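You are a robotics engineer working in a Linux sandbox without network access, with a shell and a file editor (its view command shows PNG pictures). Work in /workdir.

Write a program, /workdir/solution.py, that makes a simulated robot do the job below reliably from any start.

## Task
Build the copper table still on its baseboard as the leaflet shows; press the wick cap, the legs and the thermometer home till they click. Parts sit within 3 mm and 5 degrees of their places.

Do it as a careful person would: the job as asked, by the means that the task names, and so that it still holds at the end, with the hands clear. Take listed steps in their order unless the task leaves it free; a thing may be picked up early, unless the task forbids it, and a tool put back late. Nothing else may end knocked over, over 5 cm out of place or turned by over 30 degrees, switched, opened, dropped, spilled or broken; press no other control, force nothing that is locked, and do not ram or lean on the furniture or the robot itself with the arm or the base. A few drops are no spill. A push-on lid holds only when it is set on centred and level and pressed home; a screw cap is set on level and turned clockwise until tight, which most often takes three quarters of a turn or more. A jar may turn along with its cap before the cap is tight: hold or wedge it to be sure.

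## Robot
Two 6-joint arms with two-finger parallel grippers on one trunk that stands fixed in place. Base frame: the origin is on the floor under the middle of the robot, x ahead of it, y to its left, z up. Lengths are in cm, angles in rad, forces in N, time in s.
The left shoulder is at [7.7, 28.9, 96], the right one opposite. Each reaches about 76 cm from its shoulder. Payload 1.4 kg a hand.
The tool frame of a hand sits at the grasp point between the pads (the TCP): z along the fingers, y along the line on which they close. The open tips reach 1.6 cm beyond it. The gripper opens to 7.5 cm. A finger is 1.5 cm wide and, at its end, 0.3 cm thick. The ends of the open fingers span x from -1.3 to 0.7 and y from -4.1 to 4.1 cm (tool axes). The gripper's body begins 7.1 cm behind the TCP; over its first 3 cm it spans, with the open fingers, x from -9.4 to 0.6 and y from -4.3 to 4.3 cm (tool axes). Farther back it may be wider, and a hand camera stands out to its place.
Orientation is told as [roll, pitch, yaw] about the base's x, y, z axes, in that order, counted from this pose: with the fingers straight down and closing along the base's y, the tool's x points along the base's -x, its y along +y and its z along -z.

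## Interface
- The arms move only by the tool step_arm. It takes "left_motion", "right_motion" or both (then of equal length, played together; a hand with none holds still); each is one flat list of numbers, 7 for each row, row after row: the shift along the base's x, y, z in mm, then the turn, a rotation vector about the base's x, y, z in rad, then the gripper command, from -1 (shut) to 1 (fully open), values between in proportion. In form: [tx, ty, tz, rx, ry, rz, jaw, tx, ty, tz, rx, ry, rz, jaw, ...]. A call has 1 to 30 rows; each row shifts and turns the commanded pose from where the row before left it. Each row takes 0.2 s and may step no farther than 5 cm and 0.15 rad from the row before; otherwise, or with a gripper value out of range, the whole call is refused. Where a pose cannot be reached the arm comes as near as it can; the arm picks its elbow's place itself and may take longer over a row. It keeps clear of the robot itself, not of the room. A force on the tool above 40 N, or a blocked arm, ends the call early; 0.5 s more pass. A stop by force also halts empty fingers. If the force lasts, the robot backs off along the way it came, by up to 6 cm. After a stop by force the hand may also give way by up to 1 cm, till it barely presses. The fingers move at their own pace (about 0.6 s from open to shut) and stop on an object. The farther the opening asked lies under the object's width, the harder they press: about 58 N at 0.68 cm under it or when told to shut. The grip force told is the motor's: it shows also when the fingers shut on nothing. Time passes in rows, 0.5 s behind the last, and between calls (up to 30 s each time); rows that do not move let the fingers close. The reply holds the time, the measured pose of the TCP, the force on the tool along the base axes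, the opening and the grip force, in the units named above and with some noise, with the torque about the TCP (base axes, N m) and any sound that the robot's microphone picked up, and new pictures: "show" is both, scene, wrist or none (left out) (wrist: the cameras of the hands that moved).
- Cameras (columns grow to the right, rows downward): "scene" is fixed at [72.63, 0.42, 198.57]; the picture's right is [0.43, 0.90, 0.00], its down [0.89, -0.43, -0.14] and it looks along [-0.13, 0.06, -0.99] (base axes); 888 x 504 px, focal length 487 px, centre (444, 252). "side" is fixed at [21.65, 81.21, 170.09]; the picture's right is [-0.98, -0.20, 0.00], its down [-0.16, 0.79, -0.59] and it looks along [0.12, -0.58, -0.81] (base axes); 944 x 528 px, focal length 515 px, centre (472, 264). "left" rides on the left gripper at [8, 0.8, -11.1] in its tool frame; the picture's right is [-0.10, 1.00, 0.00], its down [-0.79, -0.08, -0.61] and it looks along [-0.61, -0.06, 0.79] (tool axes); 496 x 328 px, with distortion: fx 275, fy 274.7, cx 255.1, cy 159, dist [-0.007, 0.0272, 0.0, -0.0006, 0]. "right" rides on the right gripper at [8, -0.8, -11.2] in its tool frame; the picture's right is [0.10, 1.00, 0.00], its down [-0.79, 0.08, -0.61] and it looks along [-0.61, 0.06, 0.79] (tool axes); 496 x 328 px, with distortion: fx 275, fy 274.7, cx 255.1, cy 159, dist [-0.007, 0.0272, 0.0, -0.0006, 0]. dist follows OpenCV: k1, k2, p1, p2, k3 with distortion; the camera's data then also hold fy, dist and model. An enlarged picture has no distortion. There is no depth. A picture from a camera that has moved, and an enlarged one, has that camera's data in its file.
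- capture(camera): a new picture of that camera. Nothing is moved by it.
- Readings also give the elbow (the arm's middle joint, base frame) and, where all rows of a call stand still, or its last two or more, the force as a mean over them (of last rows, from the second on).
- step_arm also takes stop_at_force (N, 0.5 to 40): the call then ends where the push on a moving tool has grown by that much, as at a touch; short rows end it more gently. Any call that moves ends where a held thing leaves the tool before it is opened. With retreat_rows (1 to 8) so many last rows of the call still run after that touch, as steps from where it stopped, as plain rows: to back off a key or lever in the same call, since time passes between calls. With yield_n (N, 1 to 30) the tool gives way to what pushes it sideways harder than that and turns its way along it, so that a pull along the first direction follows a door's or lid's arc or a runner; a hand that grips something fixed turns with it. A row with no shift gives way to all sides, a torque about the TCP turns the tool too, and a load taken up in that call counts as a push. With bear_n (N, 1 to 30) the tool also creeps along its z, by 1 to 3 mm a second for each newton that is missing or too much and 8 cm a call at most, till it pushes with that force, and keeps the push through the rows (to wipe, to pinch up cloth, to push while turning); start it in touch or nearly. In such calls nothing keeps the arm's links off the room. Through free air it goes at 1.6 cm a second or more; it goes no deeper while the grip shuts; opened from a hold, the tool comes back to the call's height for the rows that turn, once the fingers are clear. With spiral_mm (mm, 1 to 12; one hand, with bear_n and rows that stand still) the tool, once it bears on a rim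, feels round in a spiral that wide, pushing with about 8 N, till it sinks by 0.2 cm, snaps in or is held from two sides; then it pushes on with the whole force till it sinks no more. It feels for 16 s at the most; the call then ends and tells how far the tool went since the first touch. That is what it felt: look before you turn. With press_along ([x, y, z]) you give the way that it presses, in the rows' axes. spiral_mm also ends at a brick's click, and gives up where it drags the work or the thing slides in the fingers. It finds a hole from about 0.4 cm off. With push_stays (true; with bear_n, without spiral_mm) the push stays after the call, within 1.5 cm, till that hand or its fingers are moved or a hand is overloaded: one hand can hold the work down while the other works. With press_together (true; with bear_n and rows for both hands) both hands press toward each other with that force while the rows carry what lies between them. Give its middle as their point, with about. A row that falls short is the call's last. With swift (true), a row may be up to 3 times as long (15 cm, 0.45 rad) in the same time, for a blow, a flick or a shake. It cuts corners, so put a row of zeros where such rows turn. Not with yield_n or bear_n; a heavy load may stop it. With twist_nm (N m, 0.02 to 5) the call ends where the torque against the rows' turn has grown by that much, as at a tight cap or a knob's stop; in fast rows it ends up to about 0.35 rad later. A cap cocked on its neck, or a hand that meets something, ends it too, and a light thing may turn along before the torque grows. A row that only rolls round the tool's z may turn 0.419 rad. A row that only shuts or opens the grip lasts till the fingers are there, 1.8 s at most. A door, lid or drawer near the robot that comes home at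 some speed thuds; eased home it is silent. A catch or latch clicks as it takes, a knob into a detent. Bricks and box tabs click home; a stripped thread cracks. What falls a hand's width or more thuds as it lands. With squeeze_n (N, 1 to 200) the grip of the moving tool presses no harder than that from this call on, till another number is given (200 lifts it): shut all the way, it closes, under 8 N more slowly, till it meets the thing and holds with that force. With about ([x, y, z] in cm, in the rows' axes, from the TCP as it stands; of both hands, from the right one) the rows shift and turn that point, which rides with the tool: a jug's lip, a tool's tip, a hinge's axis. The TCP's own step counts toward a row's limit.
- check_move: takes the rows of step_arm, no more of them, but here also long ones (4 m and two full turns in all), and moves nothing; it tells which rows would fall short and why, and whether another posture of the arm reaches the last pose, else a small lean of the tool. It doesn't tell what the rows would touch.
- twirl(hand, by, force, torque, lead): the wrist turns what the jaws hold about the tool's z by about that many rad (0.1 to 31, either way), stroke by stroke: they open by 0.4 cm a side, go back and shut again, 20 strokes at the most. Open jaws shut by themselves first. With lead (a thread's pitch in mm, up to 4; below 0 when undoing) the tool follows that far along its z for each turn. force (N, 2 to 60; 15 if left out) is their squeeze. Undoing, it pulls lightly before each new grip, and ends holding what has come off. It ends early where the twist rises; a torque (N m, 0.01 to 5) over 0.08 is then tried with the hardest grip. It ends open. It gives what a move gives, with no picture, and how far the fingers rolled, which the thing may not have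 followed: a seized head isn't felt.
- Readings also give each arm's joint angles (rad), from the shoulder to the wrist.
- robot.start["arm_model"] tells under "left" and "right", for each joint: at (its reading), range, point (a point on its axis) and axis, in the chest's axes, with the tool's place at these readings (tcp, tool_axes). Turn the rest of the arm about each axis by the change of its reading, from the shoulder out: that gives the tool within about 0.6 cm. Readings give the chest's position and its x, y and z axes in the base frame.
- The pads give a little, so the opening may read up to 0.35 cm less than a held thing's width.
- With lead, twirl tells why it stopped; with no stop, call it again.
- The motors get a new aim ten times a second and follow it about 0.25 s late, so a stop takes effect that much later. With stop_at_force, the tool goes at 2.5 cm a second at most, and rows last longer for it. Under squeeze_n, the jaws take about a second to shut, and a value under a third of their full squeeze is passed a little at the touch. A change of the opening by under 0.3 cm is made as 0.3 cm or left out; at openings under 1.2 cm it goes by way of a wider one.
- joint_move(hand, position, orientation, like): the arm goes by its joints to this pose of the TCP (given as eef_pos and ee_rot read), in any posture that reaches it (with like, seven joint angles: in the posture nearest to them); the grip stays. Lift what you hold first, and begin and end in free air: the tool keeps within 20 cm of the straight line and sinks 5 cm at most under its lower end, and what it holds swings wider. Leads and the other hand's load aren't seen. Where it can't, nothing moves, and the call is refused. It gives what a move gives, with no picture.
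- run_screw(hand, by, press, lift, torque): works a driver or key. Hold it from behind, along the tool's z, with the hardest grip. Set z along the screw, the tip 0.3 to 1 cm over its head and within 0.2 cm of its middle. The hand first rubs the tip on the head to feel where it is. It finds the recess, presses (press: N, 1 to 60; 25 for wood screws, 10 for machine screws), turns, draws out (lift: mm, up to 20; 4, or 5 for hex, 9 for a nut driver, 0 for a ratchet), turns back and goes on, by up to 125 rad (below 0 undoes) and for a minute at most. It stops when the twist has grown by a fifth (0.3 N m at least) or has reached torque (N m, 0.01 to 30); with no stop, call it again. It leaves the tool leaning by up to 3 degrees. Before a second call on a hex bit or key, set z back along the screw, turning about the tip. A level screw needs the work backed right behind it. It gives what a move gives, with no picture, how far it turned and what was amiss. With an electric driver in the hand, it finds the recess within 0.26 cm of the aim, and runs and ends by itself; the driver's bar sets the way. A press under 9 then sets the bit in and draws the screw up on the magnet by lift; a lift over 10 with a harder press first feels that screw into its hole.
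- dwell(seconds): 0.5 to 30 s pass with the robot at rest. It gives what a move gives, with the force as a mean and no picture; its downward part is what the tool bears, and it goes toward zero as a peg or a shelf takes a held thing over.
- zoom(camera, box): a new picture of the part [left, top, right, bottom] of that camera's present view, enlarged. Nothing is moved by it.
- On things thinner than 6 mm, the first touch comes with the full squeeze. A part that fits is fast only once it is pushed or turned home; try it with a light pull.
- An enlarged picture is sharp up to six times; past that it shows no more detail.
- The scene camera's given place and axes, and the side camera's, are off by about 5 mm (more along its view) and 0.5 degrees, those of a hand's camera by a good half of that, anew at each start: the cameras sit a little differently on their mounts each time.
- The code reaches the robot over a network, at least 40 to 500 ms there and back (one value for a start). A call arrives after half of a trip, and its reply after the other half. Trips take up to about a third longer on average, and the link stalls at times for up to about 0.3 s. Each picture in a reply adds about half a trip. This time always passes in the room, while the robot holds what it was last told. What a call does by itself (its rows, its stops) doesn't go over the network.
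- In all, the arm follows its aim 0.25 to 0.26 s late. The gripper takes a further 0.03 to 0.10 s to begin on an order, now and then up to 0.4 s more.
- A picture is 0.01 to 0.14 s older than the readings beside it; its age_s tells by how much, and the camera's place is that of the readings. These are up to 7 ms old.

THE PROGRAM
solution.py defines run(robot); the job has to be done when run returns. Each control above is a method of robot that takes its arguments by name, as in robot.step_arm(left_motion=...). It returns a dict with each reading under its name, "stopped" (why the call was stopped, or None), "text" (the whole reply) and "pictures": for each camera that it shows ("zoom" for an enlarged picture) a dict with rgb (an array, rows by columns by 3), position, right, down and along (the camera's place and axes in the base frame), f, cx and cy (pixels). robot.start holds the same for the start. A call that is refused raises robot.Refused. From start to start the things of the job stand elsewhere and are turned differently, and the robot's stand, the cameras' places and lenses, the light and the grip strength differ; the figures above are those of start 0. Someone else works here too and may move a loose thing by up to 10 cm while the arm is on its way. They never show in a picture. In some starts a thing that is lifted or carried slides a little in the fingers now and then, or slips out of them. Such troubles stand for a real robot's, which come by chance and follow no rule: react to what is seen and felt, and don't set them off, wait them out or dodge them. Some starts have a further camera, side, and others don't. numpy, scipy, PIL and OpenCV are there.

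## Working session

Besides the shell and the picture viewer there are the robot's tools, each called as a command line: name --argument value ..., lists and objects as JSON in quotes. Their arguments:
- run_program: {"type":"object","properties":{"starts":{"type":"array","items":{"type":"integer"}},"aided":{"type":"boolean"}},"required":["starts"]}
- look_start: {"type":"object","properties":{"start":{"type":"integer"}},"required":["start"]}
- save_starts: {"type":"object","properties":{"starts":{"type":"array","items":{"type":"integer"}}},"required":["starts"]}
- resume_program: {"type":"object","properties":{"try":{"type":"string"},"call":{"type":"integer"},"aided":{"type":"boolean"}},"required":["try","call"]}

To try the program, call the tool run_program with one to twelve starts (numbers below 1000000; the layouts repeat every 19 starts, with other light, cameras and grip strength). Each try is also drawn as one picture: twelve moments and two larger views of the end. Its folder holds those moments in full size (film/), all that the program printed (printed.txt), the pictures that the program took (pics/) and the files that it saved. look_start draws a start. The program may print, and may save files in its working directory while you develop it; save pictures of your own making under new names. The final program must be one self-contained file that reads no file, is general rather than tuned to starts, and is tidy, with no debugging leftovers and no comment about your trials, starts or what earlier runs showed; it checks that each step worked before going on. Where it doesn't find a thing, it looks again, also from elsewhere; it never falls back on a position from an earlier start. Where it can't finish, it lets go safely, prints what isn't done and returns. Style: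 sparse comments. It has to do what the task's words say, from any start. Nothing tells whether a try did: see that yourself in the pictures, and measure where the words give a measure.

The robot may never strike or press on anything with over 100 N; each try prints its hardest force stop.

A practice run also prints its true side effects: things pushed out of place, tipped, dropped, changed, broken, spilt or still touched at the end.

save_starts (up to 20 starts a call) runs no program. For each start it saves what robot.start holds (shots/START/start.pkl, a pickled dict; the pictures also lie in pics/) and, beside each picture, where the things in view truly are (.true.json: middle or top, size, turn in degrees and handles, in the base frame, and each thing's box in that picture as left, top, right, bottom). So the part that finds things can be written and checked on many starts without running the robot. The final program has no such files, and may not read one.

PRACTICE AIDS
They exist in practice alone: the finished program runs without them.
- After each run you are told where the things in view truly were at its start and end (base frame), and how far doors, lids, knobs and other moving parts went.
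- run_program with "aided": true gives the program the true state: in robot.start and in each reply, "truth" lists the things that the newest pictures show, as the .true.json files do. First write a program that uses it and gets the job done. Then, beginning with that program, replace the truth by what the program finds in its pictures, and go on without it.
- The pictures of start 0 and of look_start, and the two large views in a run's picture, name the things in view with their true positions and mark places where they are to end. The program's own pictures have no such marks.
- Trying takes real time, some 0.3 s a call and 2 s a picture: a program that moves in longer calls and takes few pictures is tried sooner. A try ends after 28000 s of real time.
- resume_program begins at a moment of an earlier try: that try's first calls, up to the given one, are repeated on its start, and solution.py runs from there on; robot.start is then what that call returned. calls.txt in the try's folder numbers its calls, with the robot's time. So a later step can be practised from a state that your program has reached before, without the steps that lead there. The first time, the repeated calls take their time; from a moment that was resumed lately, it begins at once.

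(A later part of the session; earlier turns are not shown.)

```bash
cd /workdir; cat src/i_cell.py; cat src/c_parts.py
```

```text
# ---------------------------------------------------------------- the two arms at the table

PARK = {"left": np.array([1.45, -0.25, 1.95, 1.3, 0, 0]), "right": np.array([-1.45, -0.25, 1.95, 1.3, 0, 0])}
CLEAR = 0.3


class Cell:
    def __init__(self, robot):
        self.link = Link(robot)
        self.arms = [Arm(self.link, name) for name in HANDS]
        self.fixed = [Camera(self.link, name) for name in ("scene", "side") if name in robot.start["pictures"]]
        self.things = [Body(kind) for kind in CORES for _ in range(3 if kind == "leg" else 1)]
        self.board, self.corners, self.changes, self.calibrated = self.named("baseboard"), None, None, False

    def other(self, arm):
        return self.arms[arm is self.arms[0]]

    def named(self, kind):
        return next(body for body in self.things if body.kind == kind)

    def besides(self, *bodies):
        return [body for body in self.things if body.local is not None and body not in bodies]

    def hiding(self, camera, *but):
        """The solids that may stand between a camera and the given bodies."""
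        return solids(b for b in self.besides(*but) if b.sure) + [s for arm in self.arms for s in screens(arm, arm is camera)]

    def travel(self, arm, q):
        room, part = Room(solids(self.besides(arm.load)), self.other(arm)), arm.load
        way = room.route(arm, q, arm.width, (part.shape, part.local)) if part else room.route(arm, q, arm.jaw)
        arm.refuge = None
        arm.follow(way)
        if np.abs(q - arm.q).max() > 0.03:
            arm.follow([q])
        arm.refuge = arm.T

    def park(self, *arms):
        for arm in arms or sorted(self.arms, key=lambda arm: -arm.T[2, 3]):
            if np.abs(PARK[arm.name] - arm.q).max() > 0.15:
                self.travel(arm, PARK[arm.name])
            arm.drift, arm.refuge, arm.jaw = arm.stand, None, arm.jaw if arm.load else OPEN

    def register(self, camera, focus, radius, *but, doubt=0.2):
        """A picture of the room round a point, with the camera's place corrected by what it sees of the still."""
        view, F, still = camera.look(focus, radius), pose(focus), [b for b in self.besides(*but) if self.board.bears(b)]
        group = sorted([(b.shape, inv(F) @ b.T) for b in still], key=lambda g: norm(apply(g[1], g[0].centre)))
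        fit = seek([view], group, F, belief(doubt, 0.3), self.hiding(camera, *still))
        view.tied = fit.score > 0.25 and fit.count > 60
        if view.tied:
            camera.drift, view.T = F @ inv(fit.T) @ camera.drift, F @ inv(fit.T) @ view.T
        return view

    def watch(self, arm, postures, eyes, part, placed, focus, own, hiding):
        """Takes a hand to the posture from which it best sees a part from across the line of sight `own`, if it can."""
        sight = unit(focus - eyes)
        score = norm(np.cross(sight, own), axis=1) * np.minimum(norm(sight[:, :2], axis=1) + 0.2, 1) - 0.004 * norm(focus - eyes, axis=1)
        score = score * 0.6 ** failed(arm, postures)
        best = np.argsort(-score)[:30]
        for i in best:
            P = part.shape.edges(placed, eyes[i], 0.4)[0]
            seen = ~np.any([shape.hides(To, P, eyes[i]) for shape, To in hiding], 0)
            score[i] *= np.average(seen, weights=1 / (3 + norm(P - focus, axis=1)))
        room = Room(solids(self.besides()), self.other(arm))
        for i in best[np.argsort(-score[best])][:4]:
            try:
                way = room.route(arm, postures[i], arm.jaw)
            except Mishap:
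                continue
            arm.follow(way)
            return True
        return False

    def lookouts(self, wanted):
        """The fixed cameras, then the hands' cameras over one place after another."""
        for camera in self.fixed:
            if self.board.sure:
                self.register(camera, self.board.centre, 20, doubt=1)
            whole = camera.whole()
            view = camera.mosaic(whole)
            if camera.before:
                lost = [(b.shape, b.before) for b in wanted if b.before is not None]
                moved = solids(b for b in self.besides() if b.sure and (b.before is None or norm(b.T - b.before) > 1))
                changes = Changes(view, camera.before, whole, lost, moved)
                self.changes = self.changes or changes
                yield camera, changes
            yield camera, Survey(view)
        if self.calibrated or not self.board.sure:
            places = [body.centre for body in self.besides() if not body.sure]
            for point in places + [np.array([x, y, TABLE]) for x in (40, 66) for y in (42, 12, -12, -42)]:
                arm = self.arms[int(point[1] < 0)]
                postures, eyes = vantages(arm, Room(solids(self.besides()), self.other(arm)), point, (28, 38), TABLE + 14)
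                if len(postures) and not arm.load:
                    self.travel(arm, postures[np.argmax(unit(eyes - point)[:, 2])])
                    yield arm, Survey(arm.whole())
                    self.park(arm)

    def examine(self, part, fits, eye):
        """Looks at a part from near by and from the side, and takes the fit that this bears out best."""
        shape, T = part.shape, fits[0].T
        point, own = apply(T, shape.centre), unit(apply(T, shape.centre) - eye)
        part.put(T)
        for arm in self.arms[::1 if point[1] > 0 else -1]:
            room, hiding = Room(solids(self.besides()), self.other(arm)), solids(self.besides(part))
            if not arm.load and self.watch(arm, *vantages(arm, room, point, (24, 31, 39), TABLE + 11), part, T, point, own, hiding):
                break
        else:
            return
        view, hiding, best = arm.look(point, shape.radius + 3.5), self.hiding(arm, part), 0
        self.park(arm)
        for fit in fits[:6]:
            F = pose(apply(fit.T, shape.centre))
            doubt = np.linalg.inv(fit.info + belief(2, 12)) + np.linalg.inv(belief([0.5, 0.5, 1], 2, rot(swing(EZ, own))))
            near = seek([view], [(shape, inv(F) @ fit.T)], F, np.linalg.inv(doubt), hiding)
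            worth = near.score + 0.5 * fit.score - 0.005 * near.strain
            if near.score > CLEAR * part.faint and worth > best:
                part.put(grounded(shape, end_for_end(view, part, near.T @ inv(F) @ fit.T, hiding), 0.35))
                best, part.sure = worth, True
        if part.sure and part.kind == "cooler":
            part.put(respun([view], part, hiding))

    def track(self, part, fits, survey, others):
        """Examines the likeliest places of a part that has strayed."""
        shape, likely = part.shape, []
        puzzled = isinstance(survey, Changes) and max(fit.score for fit in fits) < 0.6
        for fit in fits + (survey.find(part.kind, as_leaning(part.kind), others) if puzzled else []):
            support = self.changes.support(shape, fit.T, self.hiding(self.fixed[0], part)) if self.changes else 1
            if fit.score > 0.25 * part.faint and support > 0.3:
                worth = fit.score * support * np.sqrt(survey.covered([(shape, fit.T)]).sum()) * (1.3 if fit in fits else 1)
                likely.append((worth, apply(fit.T, shape.centre), fit))
        likely.sort(key=lambda place: -place[0])
        for _ in range(3):
            if likely and not part.sure:
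                near = [fit for _, point, fit in likely if norm(point - likely[0][1]) < shape.radius]
                likely, part.clicked = [place for place in likely if place[2] not in near], False
                self.examine(part, near, survey.view.eye)

    def find(self, body, camera, survey):
        """Places a thing by its best fit in a survey."""
        kind, known, ring = body.kind, body.local is not None, self.named("ring")
        riders = {b: inv(body.T) @ b.T for b in self.besides(body) if body.bears(b)}
        if kind == "block" and not known:
            riders = dict(zip((b for b in self.things if b.kind == "leg"), (pose([x, 0, 0.6]) for x in PEGS)))
        extras, others = [(b.shape, L) for b, L in riders.items()], self.hiding(camera, body, *riders)
        fits = [refine(survey.view, [(body.shape, np.eye(4)), *extras], body.T, 0.4, 2, others)] if known else []
        if kind == "rest" and ring.sure and ring.parent is None:
            fits.append(best_spin(survey.view, kind, shifted(ring.T, EZ * (TABLE - ring.T[2, 3])), others))
        strayed = self.calibrated and kind in KIT
        fits += survey.find(kind, as_laid_out(kind) * (kind != "leg") + (as_fallen(kind) if strayed else []), others, extras)
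        if not fits:
            return
        fit = max(fits, key=merit)
        stays = body.parent and norm(fit.T[:3] - body.T[:3], axis=0)[2:] @ [5, 1] < 0.8
        if body.parent and self.board.bears(body) and fit.score < 0.45:
            body.sure = fits[0].score > 0.12 or fits[0].count < 25
        elif strayed and not stays:
            self.track(body, fits, survey, others)
        elif fit.score > max(0.2, body.clarity):
            if body is self.board and fit.score > 0.4:
                # The baseboard stands flat on the table, so any height or tilt in the fit is the camera's error.
                move = pose([*fit.T[:2, 3], TABLE]) @ spin(heading(fit.T[:, 0])) @ inv(fit.T)
                fit.T, camera.drift, survey.view.T[:] = move @ fit.T, move @ camera.drift, move @ survey.view.T
            if not stays:
                body.put(fit.T)
            turn = np.sqrt(np.linalg.inv(fit.info + belief(1, 20))[5, 5])
            body.clarity, body.sure = fit.score, fit.score > 0.32 and (stays or kind not in ("ring", "cooler") or turn < 1.3 * DEG)
            for rider in [] if known else riders:
                rider.parent, rider.local, rider.sure = body, riders[rider], True

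    def search(self):
        """Looks for whatever is not surely placed, from one camera after another."""
        wanted = [body for body in self.things if not body.sure]
        for body in wanted:
            body.clarity, self.changes = 0, None
        for camera, survey in self.lookouts(wanted) if wanted else ():
            if self.corners is None:
                self.corners = survey.corners
            for body in wanted:
                if not body.sure:
                    self.find(body, camera, survey)
            if all(body.sure for body in wanted if body.kind != "rest"):
                break
        for body in wanted:
            body.sure, body.clarity = body.sure or self.calibrated and body.clarity > 0, 0
        self.park()
        if self.calibrated and all(body.sure for body in self.besides()):
            for camera in self.fixed:
                camera.before = camera.whole()
            for body in self.besides():
                body.before = body.T

    def glance(self):
        """Checks with the scene camera that each thing is still where it was."""
        camera, view = self.fixed[0], None
        loose = [body for body in self.besides() if body.sure and not body.clicked and not isinstance(body.parent, Arm)]
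        for body in sorted(loose, key=lambda body: body.centre[1]):
            if view is None or view.holds(view.project(apply(body.T, body.shape.points))).mean() < 0.9:
                view = camera.look(body.centre + max(18 - body.shape.radius, 0) * EY, 26)
            fit = refine(view, [(body.shape, np.eye(4))], body.T, 0.3, 1, self.hiding(camera, body))
            moved = norm(apply(fit.T, body.shape.centre) - body.centre) > (0.5 if body is self.board else 1)
            if fit.count > 25:
                body.sure, body.clarity = fit.score > max(0.13, 0.6 * body.clarity) and not moved, fit.score

    def calibrate(self):
        """Looks at the baseboard from several sides and works out the offsets of the arms and of their stand."""
        board, sights, x, middle = self.board, [], np.zeros(30), pose(self.board.T[:3, 3])
        first, drifts, corners = [(b, b.T) for b in self.besides() if not b.parent], [c.drift for c in self.fixed], self.corners
        doubt = np.r_[np.tile(np.r_[np.array([1, 1, 1, 3, 3, 3]) * DEG, np.full(3, 0.3), np.full(3, 0.3 * DEG)], 2),
                      1.5, 1.5, 0.7, 0.5 * DEG, DEG, 2 * DEG]

        def misses(x):
            level = np.array([0, 0, 1, 1, 1, 0])
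            stand, table = (nudged(middle, x[24:] * mask) @ inv(middle) for mask in (level, 1 - level))
            for arm, own in zip(self.arms, x[:24].reshape(2, 12)):
                arm.bias, arm.mount, arm.stand, arm.drift = own[:6], nudged(arm.given_mount, own[6:]), stand, stand
            for body, T in first:
                body.put(table @ T)
            for camera, drift in zip(self.fixed, drifts):
                camera.drift, self.corners = table @ drift, apply(table, corners)
            out = [W @ gap(T @ inv(stand @ forward(arm.name, arm.true(raw)) @ arm.mount) @ board.T @ inv(L), seen)
                   for arm, raw, T, L, seen, W in sights]
            return np.r_[np.ravel([r / (1 + r @ r / 30) ** 0.25 for r in out]), x / doubt]

        misses(x)
        for arm in self.arms:
            postures, eyes = vantages(arm, Room(solids(self.besides()), self.other(arm)), board.centre, (25, 33, 42), TABLE + 16)
            apart, good = 0.02 * eyes[:, 2] - norm(postures[:, 4:], axis=1), 0
            for i in range(min(9, len(postures))):
                q = postures[np.argmax(apart)]
                apart = np.minimum(apart if i else np.inf, norm((postures - q) * [1.5, 1.5, 1.5, 1, 1, 0.6], axis=1))
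                self.travel(arm, q)
                view = arm.zoom((70, 0), (426, 235))
                F, wide = pose(view.eye), 3.5 if good == 0 else 2 if good < 3 else 0.8
                along, L = unit(board.centre - view.eye), inv(F) @ board.T
                guesses = [nudged(F, np.r_[along * a, along * b * DEG] * wide) for a in (-0.5, 0, 0.5) for b in (-1.4, -0.7, 0, 0.7, 1.4)]
                fit = seek([view], [(board.shape, L)], F, belief(0.6 * wide, wide), self.hiding(arm, board), guesses)
                if fit.score > 0.35 and fit.count > 150:
                    spread = np.linalg.inv(fit.info + belief(9, 30)) + np.linalg.inv(belief(0.06, 0.08))
                    sights.append((arm, arm.motors() + arm.loose, view.T, L, fit.T, np.linalg.cholesky(np.linalg.inv(spread)).T))
                    for _ in range(3):
                        r = misses(x)
                        J = np.array([misses(x + d) - r for d in np.diag(doubt) / 100]).T * 100
                        x = x - doubt * np.linalg.lstsq(J, r, rcond=None)[0]
                    misses(x)
                    good += 1
                if good == 6:
                    break
            if good < 3:
                raise Mishap("the %s hand's camera does not find the baseboard" % arm.name)
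            self.park(arm)
        self.glance()
        self.calibrated = board.sure


# ---------------------------------------------------------------- the kit, as the leaflet draws it

TABLE = 74.0
BOARD_TOP, BURNER_X, PEDESTAL_X, GLASS_X = 1.8, -8.5, 4.5, 11.8
THIRDS = [5.8 * np.array([np.cos(a), np.sin(a)]) for a in np.radians([90, 210, 330])]
PEGS = (-9.25, -5.75, -2.25)


def slab(length, width, low, high, round_off):
    corners, b = [(1, 1), (-1, 1), (-1, -1), (1, -1), (1, 1)], round_off
    levels = ((b, low), (0, low + b), (0, high - b), (b, high))
    body = Hull([(x * (length - u), y * (width - u), z) for x, y in corners[:4] for u, z in levels])
    return [body] + [Tube([(x * (length - b), y * (width - b), z) for x, y in corners], b) for z in (high - b, low + b)]


def hole(radius, z, at):
    return hoop(radius, radius + 0.01, z - 0.02, z + 0.002, at, skip=(0, 1, 2))


def baseboard():
    t = BOARD_TOP
    socket = [(0.53, t), (0.845, t), (0.845, 3.21), (0.625, 3.21), (0.53, 3.07)]
    return Shape(*slab(15.98, 7.48, 0.2, t, 0.28),
                 hoop(2.8, 2.96, t, 2.42, (BURNER_X, 0)), hoop(2.14, 2.29, t, 2.32, (GLASS_X, 0)),
                 Lathe([(0, t), (3.38, t), (3.38, 8.03), (0, 8.03)], (PEDESTAL_X, 0), skip=(2,)),
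                 hoop(2.98, 3.38, 8.03, 8.87, (PEDESTAL_X, 0), notch=0.23),
                 *[Lathe(socket, p + [BURNER_X, 0], skip=(0, 4)) for p in THIRDS], grain=0.35)


def worm():
    u, turns = np.linspace(0, 1, 7)[:-1], 23.62
    ease = u + 0.78 * u * (1 - u)
    a = np.r_[2.27 * (u - 1), np.linspace(0, turns, 53), turns + 2.27 * (1 - u[::-1])]
    r = 2.37 * np.r_[ease, np.ones(53), ease[::-1]]
    z = np.r_[2.29 + 0.39 * u, np.linspace(2.68, 6.87, 53), 7.28 - 0.41 * u[::-1]]
    funnel = [(0, 7.05), (0.25, 7.05), (0.9, 8.12), (0.94, 8.12), (0.94, 9.7), (0.85, 9.7), (0.52, 9.2), (0.52, 8.2), (0, 8.2)]
    return Shape(Tube(np.r_[[[0, 0, 0]], np.c_[r * np.cos(a), r * np.sin(a), z]], 0.282), Lathe(funnel, skip=(2, 7)))


SHAPES = {
    "baseboard": baseboard(),
    "block": Shape(*slab(11.25, 3, 0, 2.2, 0.15), *[hole(0.57, 2.2, (x, 0)) for x in PEGS]),
    "rest": Shape(box((-4.3, -4.3, 0), (4.3, 4.3, 0.55)), box((-4.3, -4.3, 0.55), (-3.2, 4.3, 1.8)),
                  box((3.2, -4.3, 0.55), (4.3, 4.3, 1.8))),
    "leaflet": Shape(Hull([(x, y + d, z) for x in (-21.1, 21.1) for y, z in ((0, 0.1), (15.15, 26.4)) for d in (0, 0.3)],
                          [(0, 2), (4, 6), (0, 4), (2, 6)]), box((-21, 0.4, 0), (21, 19.3, 0.2), False), grain=0.7),
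    "burner": Shape(Lathe([(0, 0), (2.6, 0), (2.6, 2.12), (2.12, 2.76), (1, 2.76), (1, 3.45), (0.91, 3.6), (0, 3.6)])),
    "cap": Shape(Lathe([(0, 1.1), (1.02, 1.1), (1.02, 0), (1.35, 0), (1.35, 1.39), (1.06, 1.6), (0.4, 1.6), (0.4, 2.04),
                        (0.375, 2.04), (0.375, 2.6), (0, 2.6)], skip=(1, 5), lines=[(1.355, 1.39)])),
    "leg": Shape(Lathe([(0, 0), (0.5, 0), (0.5, 9), (0.29, 9), (0.29, 9.6), (0.1, 10), (0, 10)]), black=True),
    "ring": Shape(hoop(4.5, 6.8, 0, 0.3), *[hole(0.405, 0.3, p) for p in THIRDS]),
    "boiler": Shape(Lathe([(0, 0), (3.38, 0), (4.05, 0.5), (4.4, 2.55), (4.75, 2.55), (4.75, 2.95), (4.47, 2.95), (4.53, 4),
                           (4.3, 5), (3.6, 6), (2.5, 6.75), (2.5, 8.8), (2.44, 8.8), (2.44, 6.8), (0, 1)], skip=(3, 10, 12, 13))),
    "sieve": Shape(Lathe([(0, 0), (2.02, 0), (2.29, 0.44), (2.29, 3.42), (2.56, 3.42), (2.56, 3.56), (2.2, 3.56), (2.2, 0.2),
                          (0.2, 0.2), (0.2, 4.26), (0.635, 4.26), (0.635, 5.4), (0.5, 5.6), (0, 5.6)])),
    "glass": Shape(Lathe([(0, 0), (1.9, 0), (1.9, 4.6), (1.72, 4.6), (1.72, 0.32), (0, 0.32)], clear=True,
                         lines=[(1.92, 1.34), (1.92, 2.46), (1.92, 3.58)])),
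    "cooler": Shape(Lathe([(0, 0), (2.87, 0), (2.87, 7.56), (2.9, 7.56), (2.9, 7.8), (2.82, 7.8), (2.82, 0.2), (0, 0.2)], skip=(2,)),
                    Tube([(2.8, 0, 0.71), (5.8, 0, 0.69), (6.55, 0, 0.38)], 0.28)),
    "coil": worm(),
    "head": Shape(Lathe([(0, 3), (2.6, 1.2), (2.6, 0), (2.82, 0), (2.82, 1.39), (3.43, 2.3), (3.74, 3.3), (3.59, 4.3), (3.03, 5.3),
                         (2.01, 6.3), (1.18, 7.3), (1.08, 8), (1.08, 9.29), (0.27, 9.29), (0.27, 8), (0, 8)], skip=(1, 14)),
                  Tube([(0.8, 0, 7.9), (3.73, 0, 9.05), (7.2, 0, 9.2), (10.71, 0, 7.41), (12.64, 0, 4.7), (13, 0, 3.15),
                        (13, 0, 0)], 0.457)),
    "thermometer": Shape(Lathe([(0, 0), (0.1, 0), (0.233, 0.4), (0.233, 3.67), (0.69, 3.67), (0.69, 4.47), (1.8, 4.47),
                                (1.8, 5.5), (0, 5.5)])),
}
```

```bash
cd /workdir; cat src/d_view.py; cat dev/bench.py; cat dev/x5.py
```

```text
# ---------------------------------------------------------------- pictures

def camera_pose(pic):
    u, _, v = np.linalg.svd(np.c_[pic["right"], pic["down"], pic["along"]])
    return pose(pic["position"], u @ v)


class View:
    """An undistorted picture; T is the camera's pose."""

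    def __init__(self, pic, T=None):
        self.T = camera_pose(pic) if T is None else T
        self.rgb, self.f = np.ascontiguousarray(pic["rgb"]), float(pic["f"])
        self.c = np.array([pic["cx"], pic["cy"]]) - 0.5
        self.size = np.array(self.rgb.shape[1::-1])
        if pic.get("dist") is not None:
            K = np.array([[self.f, 0, self.c[0]], [0, self.f, self.c[1]], [0, 0, 1]])
            lens = K * [[1, 1, 1], [1, pic.get("fy", self.f) / self.f, 1], [1, 1, 1]]
            maps = cv2.initUndistortRectifyMap(lens, np.array(pic["dist"], float), None, K, tuple(self.size), cv2.CV_32F)
            self.rgb = cv2.remap(self.rgb, *maps, cv2.INTER_CUBIC, borderMode=cv2.BORDER_REPLICATE)
        self._slopes = None

    @property
    def eye(self):
        return self.T[:3, 3]

    @property
    def slopes(self):
        if self._slopes is None:
            lab = cv2.cvtColor(self.rgb.astype(np.float32) / 255, cv2.COLOR_RGB2Lab)
            light = 45 * np.log(lab[..., 0] + 25)
            img = np.dstack([cv2.GaussianBlur(light, (0, 0), 0.7), 1.5 * cv2.GaussianBlur(lab[..., 1:], (0, 0), 1.1)])
            slopes = [cv2.Sobel(img, cv2.CV_32F, 1 - k, k, scale=0.125) for k in (0, 1)]
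            grain = max(0.12, float(np.median(norm(slopes[0][::5, ::5], axis=2))))
            self._slopes = [s / grain for s in slopes]
        return self._slopes

    def project(self, P):
        Q = apply(inv(self.T), P)
        return self.c + self.f * Q[..., :2] / np.maximum(Q[..., 2:], 0.5)

    def rays(self, uv):
        q = (np.asarray(uv, float) - self.c) / self.f
        return np.concatenate([q, np.ones_like(q[..., :1])], -1) @ self.T[:3, :3].T

    def on_plane(self, uv, z):
        d = self.rays(uv)
        return self.eye + d * ((z - self.eye[2]) / np.minimum(d[..., 2:], -0.02))

    def holds(self, uv, margin=3):
        return ((uv > margin) & (uv < self.size - 1 - margin)).all(-1)

    def outline(self, shape, T, others=(), spacing=5):
        """Visible edge points of a shape, their pixels and their outward normals in the picture."""
        centre = apply(T, shape.centre)
        P, D = shape.edges(T, self.eye, spacing * norm(centre - self.eye) / self.f)
        uv = self.project(P)
        keep = self.holds(uv)
        for other, To in others:
            keep[keep] = ~other.hides(To, P[keep], self.eye)
        P, D, uv = P[keep], D[keep], uv[keep]
        n = unit(self.project(P + 0.01 * D) - uv)[:, ::-1] * [1, -1]
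        return P, uv, np.where((n * (uv - self.project(centre))).sum(1, keepdims=True) < 0, -n, n)

    def edges_near(self, uv, n, reach, black, most=4):
        """Offsets along the normals at which the picture has an edge, and how clear each is (0 to 1)."""
        s, t = np.arange(-reach - 1, reach + 2.0), n[:, ::-1] * [1, -1]
        at = uv[:, None, None] + s[:, None, None] * n[:, None, None] + np.array([[-2], [0], [2]]) * t[:, None, None]
        grid = at.reshape(len(uv), -1, 2).astype(np.float32)
        gx, gy = (cv2.remap(g, grid, None, cv2.INTER_LINEAR).reshape(*at.shape[:3], 3).mean(2) for g in self.slopes)
        rise = gx * n[:, None, :1] + gy * n[:, None, 1:]
        across, along = norm(rise, axis=2), norm(gx * t[:, None, :1] + gy * t[:, None, 1:], axis=2)
        a, b, c = across[:, :-2], across[:, 1:-1], across[:, 2:]
        strength = np.where((b > a) & (b >= c), np.maximum(b - 1.5 * along[:, 1:-1] - 0.7, 0), 0)
        offset = s[1:-1] + np.clip(0.5 * (a - c) / np.minimum(a - 2 * b + c, -1e-6), -0.5, 0.5)
        clear = strength / (strength + 3) * np.where(black & (rise[:, 1:-1, 0] < 0), 0.25, 1)
        best = np.argsort(-clear, axis=1)[:, :most]
        return np.take_along_axis(offset, best, 1), np.take_along_axis(clear, best, 1)

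    def pull(self, P, n, about):
        """Pixels along n that the points move for a shift and for a turn about a point."""
        Q = apply(inv(self.T), P)
        g = self.f / Q[:, 2:] * np.c_[n, -(n * Q[:, :2]).sum(1) / Q[:, 2]] @ self.T[:3, :3].T
        return np.c_[g, np.cross(P - about, g)]

    def around(self, point, radius):
        """The part of the picture that shows the room round a point."""
        uv, half = self.project(point), 1.3 * radius * self.f / norm(point - self.eye) + 10
        lo = np.clip(uv - half, 0, self.size - 24).astype(int)
        hi = np.clip(uv + half, lo + 24, self.size).astype(int)
        cx, cy = self.c + 0.5 - lo
        return View(dict(rgb=self.rgb[lo[1]:hi[1], lo[0]:hi[0]], f=self.f, cx=cx, cy=cy), self.T)

    def smaller(self, k):
        size = (self.size / k).astype(int)
        rgb = cv2.resize(self.rgb[:int(size[1] * k), :int(size[0] * k)], tuple(size), interpolation=cv2.INTER_AREA)
        cx, cy = (self.c + 0.5) / k
        return View(dict(rgb=rgb, f=self.f / k, cx=cx, cy=cy), self.T)

    def edge_maps(self, pad):
        """For each of 12 directions, how much more of such an edge lies at a pixel than round about."""
        gx, gy = self.slopes
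        xx, xy, yy = (cv2.GaussianBlur((a * b).sum(2), (0, 0), 0.8) for a, b in ((gx, gx), (gx, gy), (gy, gy)))
        maps = []
        for a in np.arange(12) * np.pi / 12:
            across = np.maximum(xx * np.cos(a) ** 2 + xy * np.sin(2 * a) + yy * np.sin(a) ** 2, 0).astype(np.float32)
            m = np.maximum(np.sqrt(across) - 1.3 * np.sqrt(np.abs(xx + yy - across)), 0)
            m = cv2.GaussianBlur(m / (m + 3), (0, 0), 0.8)
            maps.append(np.pad(m - 0.7 * cv2.blur(m, (15, 15)), pad))
        return maps


def slide(maps, pad, uv, n, window):
    """The edge score of an outline at every shift of up to `window` pixels."""
    total = np.zeros((2 * window + 1,) * 2, np.float32)
    bins = np.round(heading(n) / (np.pi / 12)).astype(int) % 12
    for (u, v), b in zip(np.round(uv).astype(int) + pad - window, bins):
        total += maps[b][v:v + 2 * window + 1, u:u + 2 * window + 1]
    return total


def peaks(score, count, apart):
    top = np.flatnonzero(score >= cv2.dilate(score, np.ones((2 * apart + 1,) * 2, np.uint8)))
    top = top[np.argsort(-score.flat[top])[:count]]
    return [(score.flat[i], np.array(np.unravel_index(i, score.shape)[::-1])) for i in top]


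def belief(shift, turn, axes=np.eye(3)):
    """An information matrix from the doubts in place (cm) and turn (degrees) along the given axes."""
    axes = np.kron(np.eye(2), axes)
    return axes @ np.diag(np.r_[np.ones(3) * shift, np.ones(3) * turn * DEG] ** -2.0) @ axes.T


class Fit:
    """Moves a group of shapes, rigidly tied to the pose T, onto the edges in the pictures."""

    def __init__(self, views, group, T, prior, others=(), gates=(10, 5, 3), mean=None):
        mean = T if mean is None else mean
        for reach in gates:
            J, offsets, clear = [np.zeros((0, 6))], [np.zeros((0, 4))], [np.zeros((0, 4))]
            placed = [(shape, T @ L) for shape, L in group]
            for view in views:
                for i, (shape, Ts) in enumerate(placed):
                    P, uv, n = view.outline(shape, Ts, placed[:i] + placed[i + 1:] + list(others))
                    if len(P):
                        o, w = view.edges_near(uv, n, reach + 1, shape.black and norm(view.eye - T[:3, 3]) > 22)
                        J.append(view.pull(P, n, T[:3, 3])), offsets.append(o), clear.append(w)
            J, offsets, clear = map(np.concatenate, (J, offsets, clear))
            d, away = np.zeros(6), gap(mean, T)
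            for sigma in np.geomspace(reach * 0.6, max(0.8, reach * 0.2), 7):
                miss = offsets - (J @ d)[:, None]
                w = clear * np.exp(-0.5 * (miss / sigma) ** 2)
                w /= 0.15 + w.sum(1, keepdims=True)
                trust = 0.15 / max(sigma, 1) ** 2
                self.info = trust * (J.T * w.sum(1)) @ J
                d += 1.3 * np.linalg.solve(self.info + prior, trust * J.T @ (w * miss).sum(1) - prior @ (away + d))
            T = nudged(T, d)
        near = (clear * np.exp(-0.5 * ((offsets - (J @ d)[:, None]) / 1.0) ** 2)).max(1)
        self.T, self.count, self.total = T, len(near), near.sum()
        self.score = self.total / max(self.count, 20)
        self.strain = gap(mean, T) @ prior @ gap(mean, T)


def hunt(view, maps, group, guesses, window, others=()):
    """Slides each guessed pose over the picture; gives the best as (score, guess, pixel shift)."""
    pad, found = (len(maps[0]) - view.size[1]) // 2, []
    for T in guesses:
        placed = [(shape, T @ L) for shape, L in group]
        lines = [view.outline(*placed[i], placed[:i] + placed[i + 1:] + list(others), 3) for i in range(len(placed))]
        uv, n = (np.concatenate([line[k] for line in lines]) for k in (1, 2))
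        if len(uv) > 10:
            score = slide(maps, pad, uv, n, window) / np.sqrt(len(uv))
            found += [(s, T, at - window) for s, at in peaks(score, 3, 2)]
    return sorted(found, key=lambda c: -c[0])


def likeliest(view, group, guesses, others, reach, count):
    """The few guessed poses, unlike each other, that come within `reach` of fitting a picture best."""
    shape, L = group[0]
    pixel = norm(apply(guesses[0] @ L, shape.centre) - view.eye) / view.f
    k = max(1, shape.radius / 35 / pixel)
    small, window, kept = view.smaller(k), int(reach / pixel / k) + 2, []
    for _, T, _ in hunt(small, small.edge_maps(window), group, guesses, window, others):
        if len(kept) < count and all(norm(gap(T, U) * [1, 1, 1, 4, 4, 4]) > 0.7 for U in kept):
            kept.append(T)
    return kept


def seek(views, group, T, prior, others=(), guesses=None):
    """A fit that may start further off than the edges lie apart."""
    doubt, (shape, L) = np.linalg.inv(prior), group[0]
    centre, starts, small = apply(T @ L, shape.centre), [T], []
    for view in views:
        J = view.pull(np.array([centre, centre]), np.eye(2), T[:3, 3])
        spread = 3 * np.sqrt(np.linalg.eigvalsh(J @ doubt @ J.T)[1])
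        k = float(np.clip(min(spread / 15, shape.radius * view.f / norm(centre - view.eye) / 35), 1, 4))
        small.append(view.smaller(k))
        window = int(min(spread / k, 150)) + 2
        for _, guess, shift in hunt(small[-1], small[-1].edge_maps(window), group, guesses or [T], window, others)[:3 if guesses else 2]:
            start = nudged(guess, doubt @ J.T @ np.linalg.solve(J @ doubt @ J.T + np.eye(2), shift * k))
            if guess is not T or norm(shift) > 2.5:
                starts.append(start)
    if len(starts) > 1:
        fits = [Fit(small, group, start, prior, others, (6, 4), T) for start in starts]
        starts = [max(fits, key=lambda fit: fit.total - 0.3 * fit.strain).T]
    return Fit(views, group, starts[0], prior, others, (10, 5, 3), T)
exec(open('/workdir/dev/replay.py').read()); exec(open('/workdir/dev/drops.py').read())
def case(run,kind,c,b,a,st,M):
    j=state(run,st); cam=j.fixed[0]
    class Rb:
        Refused=Exception; n=a-1
        def nxt(s,**k):
            s.n+=1; f=M[s.n]; return dict(text='',pictures={os.path.basename(f)[:-4].split('_')[1]:picture(f)})
        capture=zoom=nxt
    cam.link.robot=Rb(); w=cam.whole(); v=cam.mosaic(w)
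    part=next(p for p in j.parts if p.kind==kind and not j.board.bears(p))
    return j,part,v,View(picture(M[b]),w.T),w
exec(open('/workdir/dev/lib.py').read()); exec(open('/workdir/dev/hooks.py').read())
_run=run
def run(robot):
    profile()
    try: _run(Spy(robot))
    except Exception: log(traceback.format_exc()); print('CRASH')
    signal.setitimer(signal.ITIMER_PROF,0)
    log('END real %.0f'%(time.time()-T0)); pickle.dump(REC,open('rec.pkl','wb')); pickle.dump(PROF,open('prof.pkl','wb'))
```

```bash
cd /workdir; cat dev/replay.py; cat dev/hooks.py | head -120; ls runs/030_start83 | head -40; grep -n "head" runs/030_start83/log.txt | head -50
```

```text
exec(open('/workdir/dev/armview.py').read())
def served(run,call):
    """a robot whose pictures are those from the given call on"""
    class Rb:
        Refused=Exception; n=call
        def nxt(s,**k):
            s.n+=1; f=glob.glob('/workdir/runs/%s/pics/%03d_*.png'%(run,s.n))[0]
            return dict(text='',pictures={os.path.basename(f)[:-4].split('_')[1]:picture(f)})
        capture=zoom=nxt
    return Rb()
def mosaic_at(run,call,camera):
    old=camera.link.robot; camera.link.robot=served(run,call); w=camera.whole(); v=camera.mosaic(w); camera.link.robot=old; v.plain=w; return v
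def state(run,call):
    j=from_state('runs/%s/state%d.pkl'%(run,call)); st=pickle.load(open('/workdir/runs/%s/state%d.pkl'%(run,call),'rb'))
    j.link.start=dict(pictures={n:picture(f) for n in ('scene','side') for f in glob.glob('/workdir/runs/%s/pics/000_%s.png'%(run,n))})
    j.fixed=[Camera(j.link,n) for n in j.link.start['pictures']]
    for c,d in zip(j.fixed,st[3]): c.drift=d
    for a in j.arms:
        T=forward(a.name,PARK[a.name]); j.link.readings[a.name+'_eef_pos']=T[:3,3]; j.link.readings[a.name+'_ee_rot']=Rotation.from_matrix(T[:3,:3]@DOWN).as_euler('xyz')
    return j
# development wrapper: logging, overlays, checkpoints
import os,types,traceback,resource
LOG=open('log.txt','w'); T0=time.time(); CALLS=[0]; NOW=[0]; REC=[]
def log(*a):
    print('[%d %.0fs]'%(CALLS[0],NOW[0]),*[np.round(x,2) if isinstance(x,(float,np.ndarray,np.floating)) else x for x in a],file=LOG,flush=True)
def g6(d): return np.r_[np.round(d[:3]*10,1),np.round(d[3:]/DEG,1)]
class Spy:
    def __init__(s,robot): s.r=robot; s.start=robot.start; s.Refused=robot.Refused; s.truth={}
    def __getattr__(s,n):
        def f(**k):
            r=getattr(s.r,n)(**k); CALLS[0]+=1; NOW[0]=r.get('t',NOW[0])
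            extra=[l for l in r['text'].split('\n') if not l.startswith(('t:','left_','right_','chest','truth','left joints allow','right joints allow','stops so far'))]
            if n=='step_arm':
                if r['stopped'] or extra: log('   step |',' / '.join([r['stopped'] or '']+extra)[:260])
            elif any('heard' in l for l in extra): log('   heard in',n,extra)
            return r
        return f
_seek=seek; SHOTS=[0]; DRAW=[True]
def seek(views,group,T,prior,others=(),guesses=None):
    f=_seek(views,group,T,prior,others,guesses); who=sys._getframe(1).f_code.co_name
    if who=='refine': return f
    SHOTS[0]+=1; name=[k for k,s in SHAPES.items() if s is group[0][0]][0]
    log('    seek#%d'%SHOTS[0],who,name,'score %.2f n %d strain %.1f'%(f.score,f.count,f.strain),g6(gap(T,f.T)))
    if DRAW[0]:
        os.makedirs('fits',exist_ok=True)
        ims=[draw(v,[(s,f.T@L) for s,L in group],others=others,spacing=7) for v in views]
        cv2.imwrite('fits/%03d.jpg'%SHOTS[0],tile(ims,len(ims))[...,::-1],[1,85])
    return f
def after(cls,name,say):
    old=getattr(cls,name)
    def new(self,*a,**k):
        try: r=old(self,*a,**k)
        except Mishap as e: log('  !!',name,e); raise
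        say(self,r,*a,**k); return r
    setattr(cls,name,new)
def _bear(s,r,T,F):
    R=s.link.readings; h=s.name; log('   bear',F,'dev',g6(gap(T@pose(PAD),s.T@pose(PAD))),'F',R[h+'_contact_force'],R[h+'_torque'],'lean %.0f'%np.degrees(np.arccos(np.clip(-T[2,2],-1,1))))
    REC.append(dict(tag='bear',F=F,hand=h,raw=s.motors(),lead=s.lead.copy(),force=R[h+'_contact_force'],torque=R[h+'_torque'],kind=s.load and s.load.kind))
after(Arm,'bear',_bear); after(Arm,'stroke',lambda s,r,T,F,sw: log('   stroke',F,r,'dev',g6(gap(T@pose(PAD),s.T@pose(PAD)))))
after(Arm,'lower',lambda s,r,depth,step: log('   lower',r,depth,'F',s.link.readings[s.name+'_contact_force']))
after(Arm,'trim',lambda s,r,T,point=PAD: log('   trim',g6(gap(T@pose(point),s.T@pose(point)))))
_send=Arm.send
def send(s,aims,**k):
    a=dict(tag='send',who=sys._getframe(2).f_code.co_name+'/'+sys._getframe(3).f_code.co_name,hand=s.name,raw0=s.motors(),lead0=s.lead.copy(),aims=np.array(aims)); REC.append(a); r=_send(s,aims,**k); a['raw1']=s.motors(); return r
Arm.send=send
after(Job,'measure',lambda s,r,*a: log('   measure',g6(-r)))
after(Job,'enter',lambda s,r,*a: log('  enter',r))
after(Job,'press',lambda s,r,*a: log('  pressed',r))
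after(Job,'carry',lambda s,r,arm,g: log('  carried',arm.load.kind,'w',arm.width,'lean %.0f'%np.degrees(np.arccos(-arm.T[2,2]))))
after(Job,'post',lambda s,r,*a: log('  post',r.name))
after(Job,'calibrate',lambda s,r: log('CAL',g6(gap(np.eye(4),s.arms[0].stand))[3:],[list(np.round(a.bias/DEG,1)) for a in s.arms][0][:0],*[np.r_[a.bias/DEG] for a in s.arms]))
after(Job,'choose',lambda s,r,p,*a: sys._getframe(2).f_code.co_name=='next_move' and log('  choose',p.kind,'%.2f'%r.cost,*(r.arm and (r.arm.name,'lean %.0f'%np.degrees(np.arccos(np.clip(-r.hold[2,2],-1,1))),'z %.1f'%apply(r.hold,PAD)[2]) or ())))
after(Job,'detour',lambda s,r,p,*a: log('  detour',p.kind,r[0],r[1].arm and np.r_[r[2][:3,3],r[2][2,2]]))
after(Job,'take',lambda s,r,p,plan: log('  took',p.kind,'w',plan.arm.width,'local',g6(gap(pose(PAD),p.local@plan.hold@pose(PAD)))))
_seat=Job.seat
def seat(s,arm):
    p=arm.load
    try: _seat(s,arm)
    except Mishap as e: log('  !! seat',e); raise
    d=gap(s.goal(p),p.T); log('SEATED',p.kind,np.round(d[:3]*10,1),np.degrees(np.arccos(min(1,p.T[2,2]))))
Job.seat=seat
after(Job,'find',lambda s,r,b,cam,sv: log('  find',b.kind,cam.name,type(sv).__name__,'sure' if b.sure else 'UNSURE',b.clarity,b.local is not None and np.r_[b.centre,b.T[2,2]]))
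after(Job,'examine',lambda s,r,b,*a: log('  examined',b.kind,b.sure,np.r_[b.centre,b.T[:3,2]]))
after(Job,'glance',lambda s,r: log('  glance',*['%s%s %.2f'%('' if b.sure else '**',b.kind[:4],b.clarity) for b in s.besides()]))
after(Job,'set_down',lambda s,r,*a: log('  set down'))
after(Job,'recover',lambda s,r,*a: log('  recovered',[(a.width,a.load and a.load.kind) for a in s.arms]))
_adv=Job.advance
def advance(s,part,n):
    log('STEP',part.kind,n,'real %.0f cpu %.0f mem %.0f'%(time.time()-T0,time.process_time(),resource.getrusage(0).ru_maxrss/1024)); pickle.dump((CALLS[0],[(b.kind,b.local is not None and b.T,b.parent and s.things.index(b.parent) if isinstance(b.parent,Body) else None,b.sure,b.clarity,b.clicked) for b in s.things],[(a.bias,a.mount,a.stand,a.lead,a.loose,a.jaw) for a in s.arms],[c.drift for c in s.fixed],s.corners,{s.things.index(b):p for b,p in s.sockets.items()},[(c.lens.T,c.lens.f,c.lens.c,c.lens.size) for c in s.fixed+s.arms],[a.given_mount for a in s.arms]),open('state%d.pkl'%CALLS[0],'wb'))
    try: _adv(s,part,n)
    except Mishap as e: log('MISHAP',e); raise
    except Exception: log('MISHAP CRASH',traceback.format_exc()); raise
Job.advance=advance
NAMES={'still baseboard':'baseboard','spirit burner':'burner','wick cap':'cap','stand leg':'leg','stand ring':'ring','copper boiler':'boiler','herb sieve':'sieve','receiving glass':'glass','copper cooler':'cooler','copper coil':'coil','onion head':'head','dial thermometer':'thermometer','ring rest':'rest','drilled parts block':'block','leaflet':'leaflet'}
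def from_truth(t):
    k=NAMES[t['name']]; T=pose([*t['centre'][:2],t['foot_top_z'][0]],rot(EZ*t['yaw']*DEG))
    return k,T@pose({'head':[-4.85,0,0],'cooler':[-1.9,0,0],'leaflet':[0,-9.65,0]}.get(k,[0,0,0]))

_respun=respun
def respun(views,part,others):
    T=_respun(views,part,others); log('   respun %.0f'%np.degrees(heading((inv(part.T)@T)[:,0]))); return T
def resumed(robot,path):
    calls,things,arms,drifts,corners,sockets,lenses,mounts=pickle.load(open(path,'rb')); CALLS[0]=calls
    st=dict(robot.dwell(seconds=0.5)); names=['scene','side'][:len(drifts)]+list(HANDS)
    st['pictures']={n:robot.capture(camera=n)['pictures'][n] for n in names}; robot.start=st
    j=Job(robot); j.corners=corners; j.calibrated=bool(sockets); j.sockets={j.things[i]:p for i,p in sockets.items()}
    for c,d in zip(j.fixed,drifts): c.drift=d
    for a,s,m in zip(j.arms,arms,mounts): a.bias,a.mount,a.stand,a.lead,a.loose,a.jaw=s; a.given_mount=m; a.drift=a.stand
    for b,(k,T,p,sure,cl,ck) in zip(j.things,things): b.local=None if T is False else T; b.sure,b.clarity,b.clicked=sure,cl,ck
    Ts=[b.local for b in j.things]
    for b,T,t in zip(j.things,Ts,things):
        if t[2] is not None: b.parent,b.local=j.things[t[2]],inv(Ts[t[2]])@T
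    return j
import signal
PROF=collections.Counter()
def _tick(sig,fr):
    seen=set()
    while fr: seen.add(fr.f_code.co_qualname); fr=fr.f_back
    PROF.update(seen)
def profile():
    try: signal.signal(signal.SIGPROF,_tick); signal.setitimer(signal.ITIMER_PROF,0.1,0.1)
    except Exception as e: log('no profiler',e)
calls.txt
film
film.png
fits
log.txt
pics
printed.txt
prof.pkl
rec.pkl
solution.py
state102.pkl
state12.pkl
state158.pkl
state201.pkl
state254.pkl
state342.pkl
state390.pkl
state457.pkl
state50.pkl
state508.pkl
state561.pkl
state607.pkl
state684.pkl
state761.pkl
state766.pkl
state771.pkl
state776.pkl
state781.pkl
state786.pkl
state791.pkl
state796.pkl
state801.pkl
state806.pkl
state811.pkl
state816.pkl
7:[12 8s]   find head scene Survey sure 0.69 [ 35.57 -27.57  78.64   1.  ]
29:[44 122s]   glance leaf 0.83 base 0.72 bloc 0.86 ring 0.71 boil 0.67 head 0.74 cool 0.69 siev 0.75 burn 0.59 cap 0.78 coil 0.72 ther 0.50 leg 0.43 leg 0.46 leg 0.45 glas 0.41 rest 0.49
31:[48 122s]   glance leaf 0.83 base 0.72 bloc 0.86 ring 0.71 boil 0.67 head 0.73 cool 0.69 siev 0.75 burn 0.59 cap 0.78 coil 0.71 ther 0.50 leg 0.44 leg 0.47 leg 0.45 glas 0.42 rest 0.50
33:[50 122s]   detour head inf None
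34:[50 122s]   detour head inf None
97:[100 212s]   glance leaf 0.83 base 0.72 bloc 0.87 ring 0.72 boil 0.68 head 0.72 cool 0.69 siev 0.76 burn 0.48 cap 0.78 coil 0.71 ther 0.50 leg 0.45 leg 0.47 leg 0.45 glas 0.42 rest 0.49
169:[156 302s]   glance leaf 0.83 base 0.72 bloc 0.87 ring 0.75 boil 0.66 head 0.72 cool 0.69 siev 0.73 burn 0.53 cap 0.00 coil 0.72 ther 0.50 leg 0.44 leg 0.47 leg 0.45 glas 0.42 rest 0.50
227:[199 385s]   glance leaf 0.82 base 0.72 bloc 0.89 ring 0.75 boil 0.66 head 0.72 cool 0.69 siev 0.72 burn 0.52 cap 0.00 coil 0.72 ther 0.49 leg 0.00 leg 0.45 leg 0.45 glas 0.43 rest 0.49
306:[252 476s]   glance leaf 0.83 base 0.71 bloc 0.89 ring 0.75 boil 0.66 head 0.72 cool 0.69 siev 0.73 burn 0.50 cap 0.00 coil 0.72 ther 0.50 leg 0.00 leg 0.00 leg 0.46 glas 0.43 rest 0.50
457:[340 623s]   glance leaf 0.83 base 0.71 bloc 0.90 ring 0.75 boil 0.66 head 0.71 cool 0.69 siev 0.73 burn 0.49 cap 0.00 coil 0.71 ther 0.51 leg 0.00 leg 0.00 leg 0.00 glas 0.43 rest 0.50
459:[342 623s]   detour head inf None
460:[342 623s]   detour head inf None
508:[388 710s]   glance leaf 0.83 base 0.70 bloc 0.90 ring 0.75 boil 0.67 head 0.72 cool 0.69 siev 0.73 burn 0.49 cap 0.00 coil 0.72 ther 0.51 leg 0.00 leg 0.00 leg 0.00 glas 0.43 rest 0.60
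584:[455 823s]   glance leaf 0.83 base 0.70 bloc 0.90 ring 0.78 boil 0.71 head 0.72 cool 0.69 siev 0.73 burn 0.49 cap 0.00 coil 0.71 ther 0.51 leg 0.00 leg 0.00 leg 0.00 glas 0.42 rest 0.60
636:[506 916s]   glance leaf 0.82 base 0.71 bloc 0.90 ring 0.76 boil 0.73 head 0.72 cool 0.69 siev 0.57 burn 0.49 cap 0.00 coil 0.71 ther 0.51 leg 0.00 leg 0.00 leg 0.00 glas 0.43 rest 0.62
722:[559 1026s]   glance leaf 0.82 base 0.67 bloc 0.90 ring 0.76 boil 0.74 head 0.71 cool 0.69 siev 0.58 burn 0.49 cap 0.00 coil 0.71 ther 0.51 leg 0.00 leg 0.00 leg 0.00 glas 0.47 rest 0.61
776:[605 1121s]   glance leaf 0.83 base 0.66 bloc 0.90 ring 0.78 boil 0.75 head 0.72 cool 0.65 siev 0.59 burn 0.49 cap 0.00 coil 0.45 ther 0.51 leg 0.00 leg 0.00 leg 0.00 glas 0.42 rest 0.60
864:[682 1257s]   glance leaf 0.83 base 0.66 bloc 0.88 ring 0.79 boil 0.71 head 0.73 cool 0.64 siev 0.58 burn 0.49 cap 0.00 coil 0.51 ther 0.47 leg 0.00 leg 0.00 leg 0.00 glas 0.42 rest 0.61
953:[759 1399s]   glance leaf 0.84 base 0.66 bloc 0.86 ring 0.78 boil 0.70 head 0.74 cool 0.65 siev 0.59 burn 0.49 cap 0.00 coil 0.50 ther 0.45 leg 0.00 leg 0.00 leg 0.00 glas 0.41 rest 0.61
954:[761 1399s] STEP head 0 real 2466 cpu 455 mem 254
955:[761 1399s]   choose head inf
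956:[761 1399s]   detour head inf None
957:[761 1399s]   detour head inf None
958:[761 1399s]   detour head inf None
959:[761 1399s] MISHAP neither hand can bring the head to its place
961:[764 1399s]   glance leaf 0.84 base 0.66 bloc 0.86 ring 0.78 boil 0.70 head 0.74 cool 0.65 siev 0.59 burn 0.49 cap 0.00 coil 0.50 ther 0.45 leg 0.00 leg 0.00 leg 0.00 glas 0.42 rest 0.60
962:[766 1399s] STEP head 1 real 2483 cpu 460 mem 254
963:[766 1399s]   choose head inf
964:[766 1399s]   detour head inf None
965:[766 1399s]   detour head inf None
966:[766 1399s]   detour head inf None
967:[766 1399s] MISHAP neither hand can bring the head to its place
969:[769 1399s]   glance leaf 0.84 base 0.67 bloc 0.86 ring 0.78 boil 0.70 head 0.74 cool 0.64 siev 0.59 burn 0.49 cap 0.00 coil 0.50 ther 0.45 leg 0.00 leg 0.00 leg 0.00 glas 0.42 rest 0.60
970:[771 1399s] STEP head 2 real 2496 cpu 464 mem 254
971:[771 1399s]   choose head inf
972:[771 1399s]   detour head inf None
973:[771 1399s]   detour head inf None
974:[771 1399s]   detour head inf None
975:[771 1399s] MISHAP neither hand can bring the head to its place
977:[774 1399s]   glance leaf 0.84 base 0.67 bloc 0.86 ring 0.78 boil 0.70 head 0.74 cool 0.64 siev 0.59 burn 0.49 cap 0.00 coil 0.50 ther 0.45 leg 0.00 leg 0.00 leg 0.00 glas 0.41 rest 0.60
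978:[776 1399s] STEP head 3 real 2510 cpu 468 mem 254
979:[776 1399s]   choose head inf
980:[776 1399s]   detour head inf None
981:[776 1399s]   detour head inf None
982:[776 1399s]   detour head inf None
983:[776 1399s] MISHAP neither hand can bring the head to its place
985:[779 1399s]   glance leaf 0.84 base 0.66 bloc 0.86 ring 0.78 boil 0.70 head 0.74 cool 0.66 siev 0.59 burn 0.49 cap 0.00 coil 0.50 ther 0.45 leg 0.00 leg 0.00 leg 0.00 glas 0.42 rest 0.61
986:[781 1399s] STEP head 4 real 2525 cpu 472 mem 254
987:[781 1399s]   choose head inf
988:[781 1399s]   detour head inf None
```

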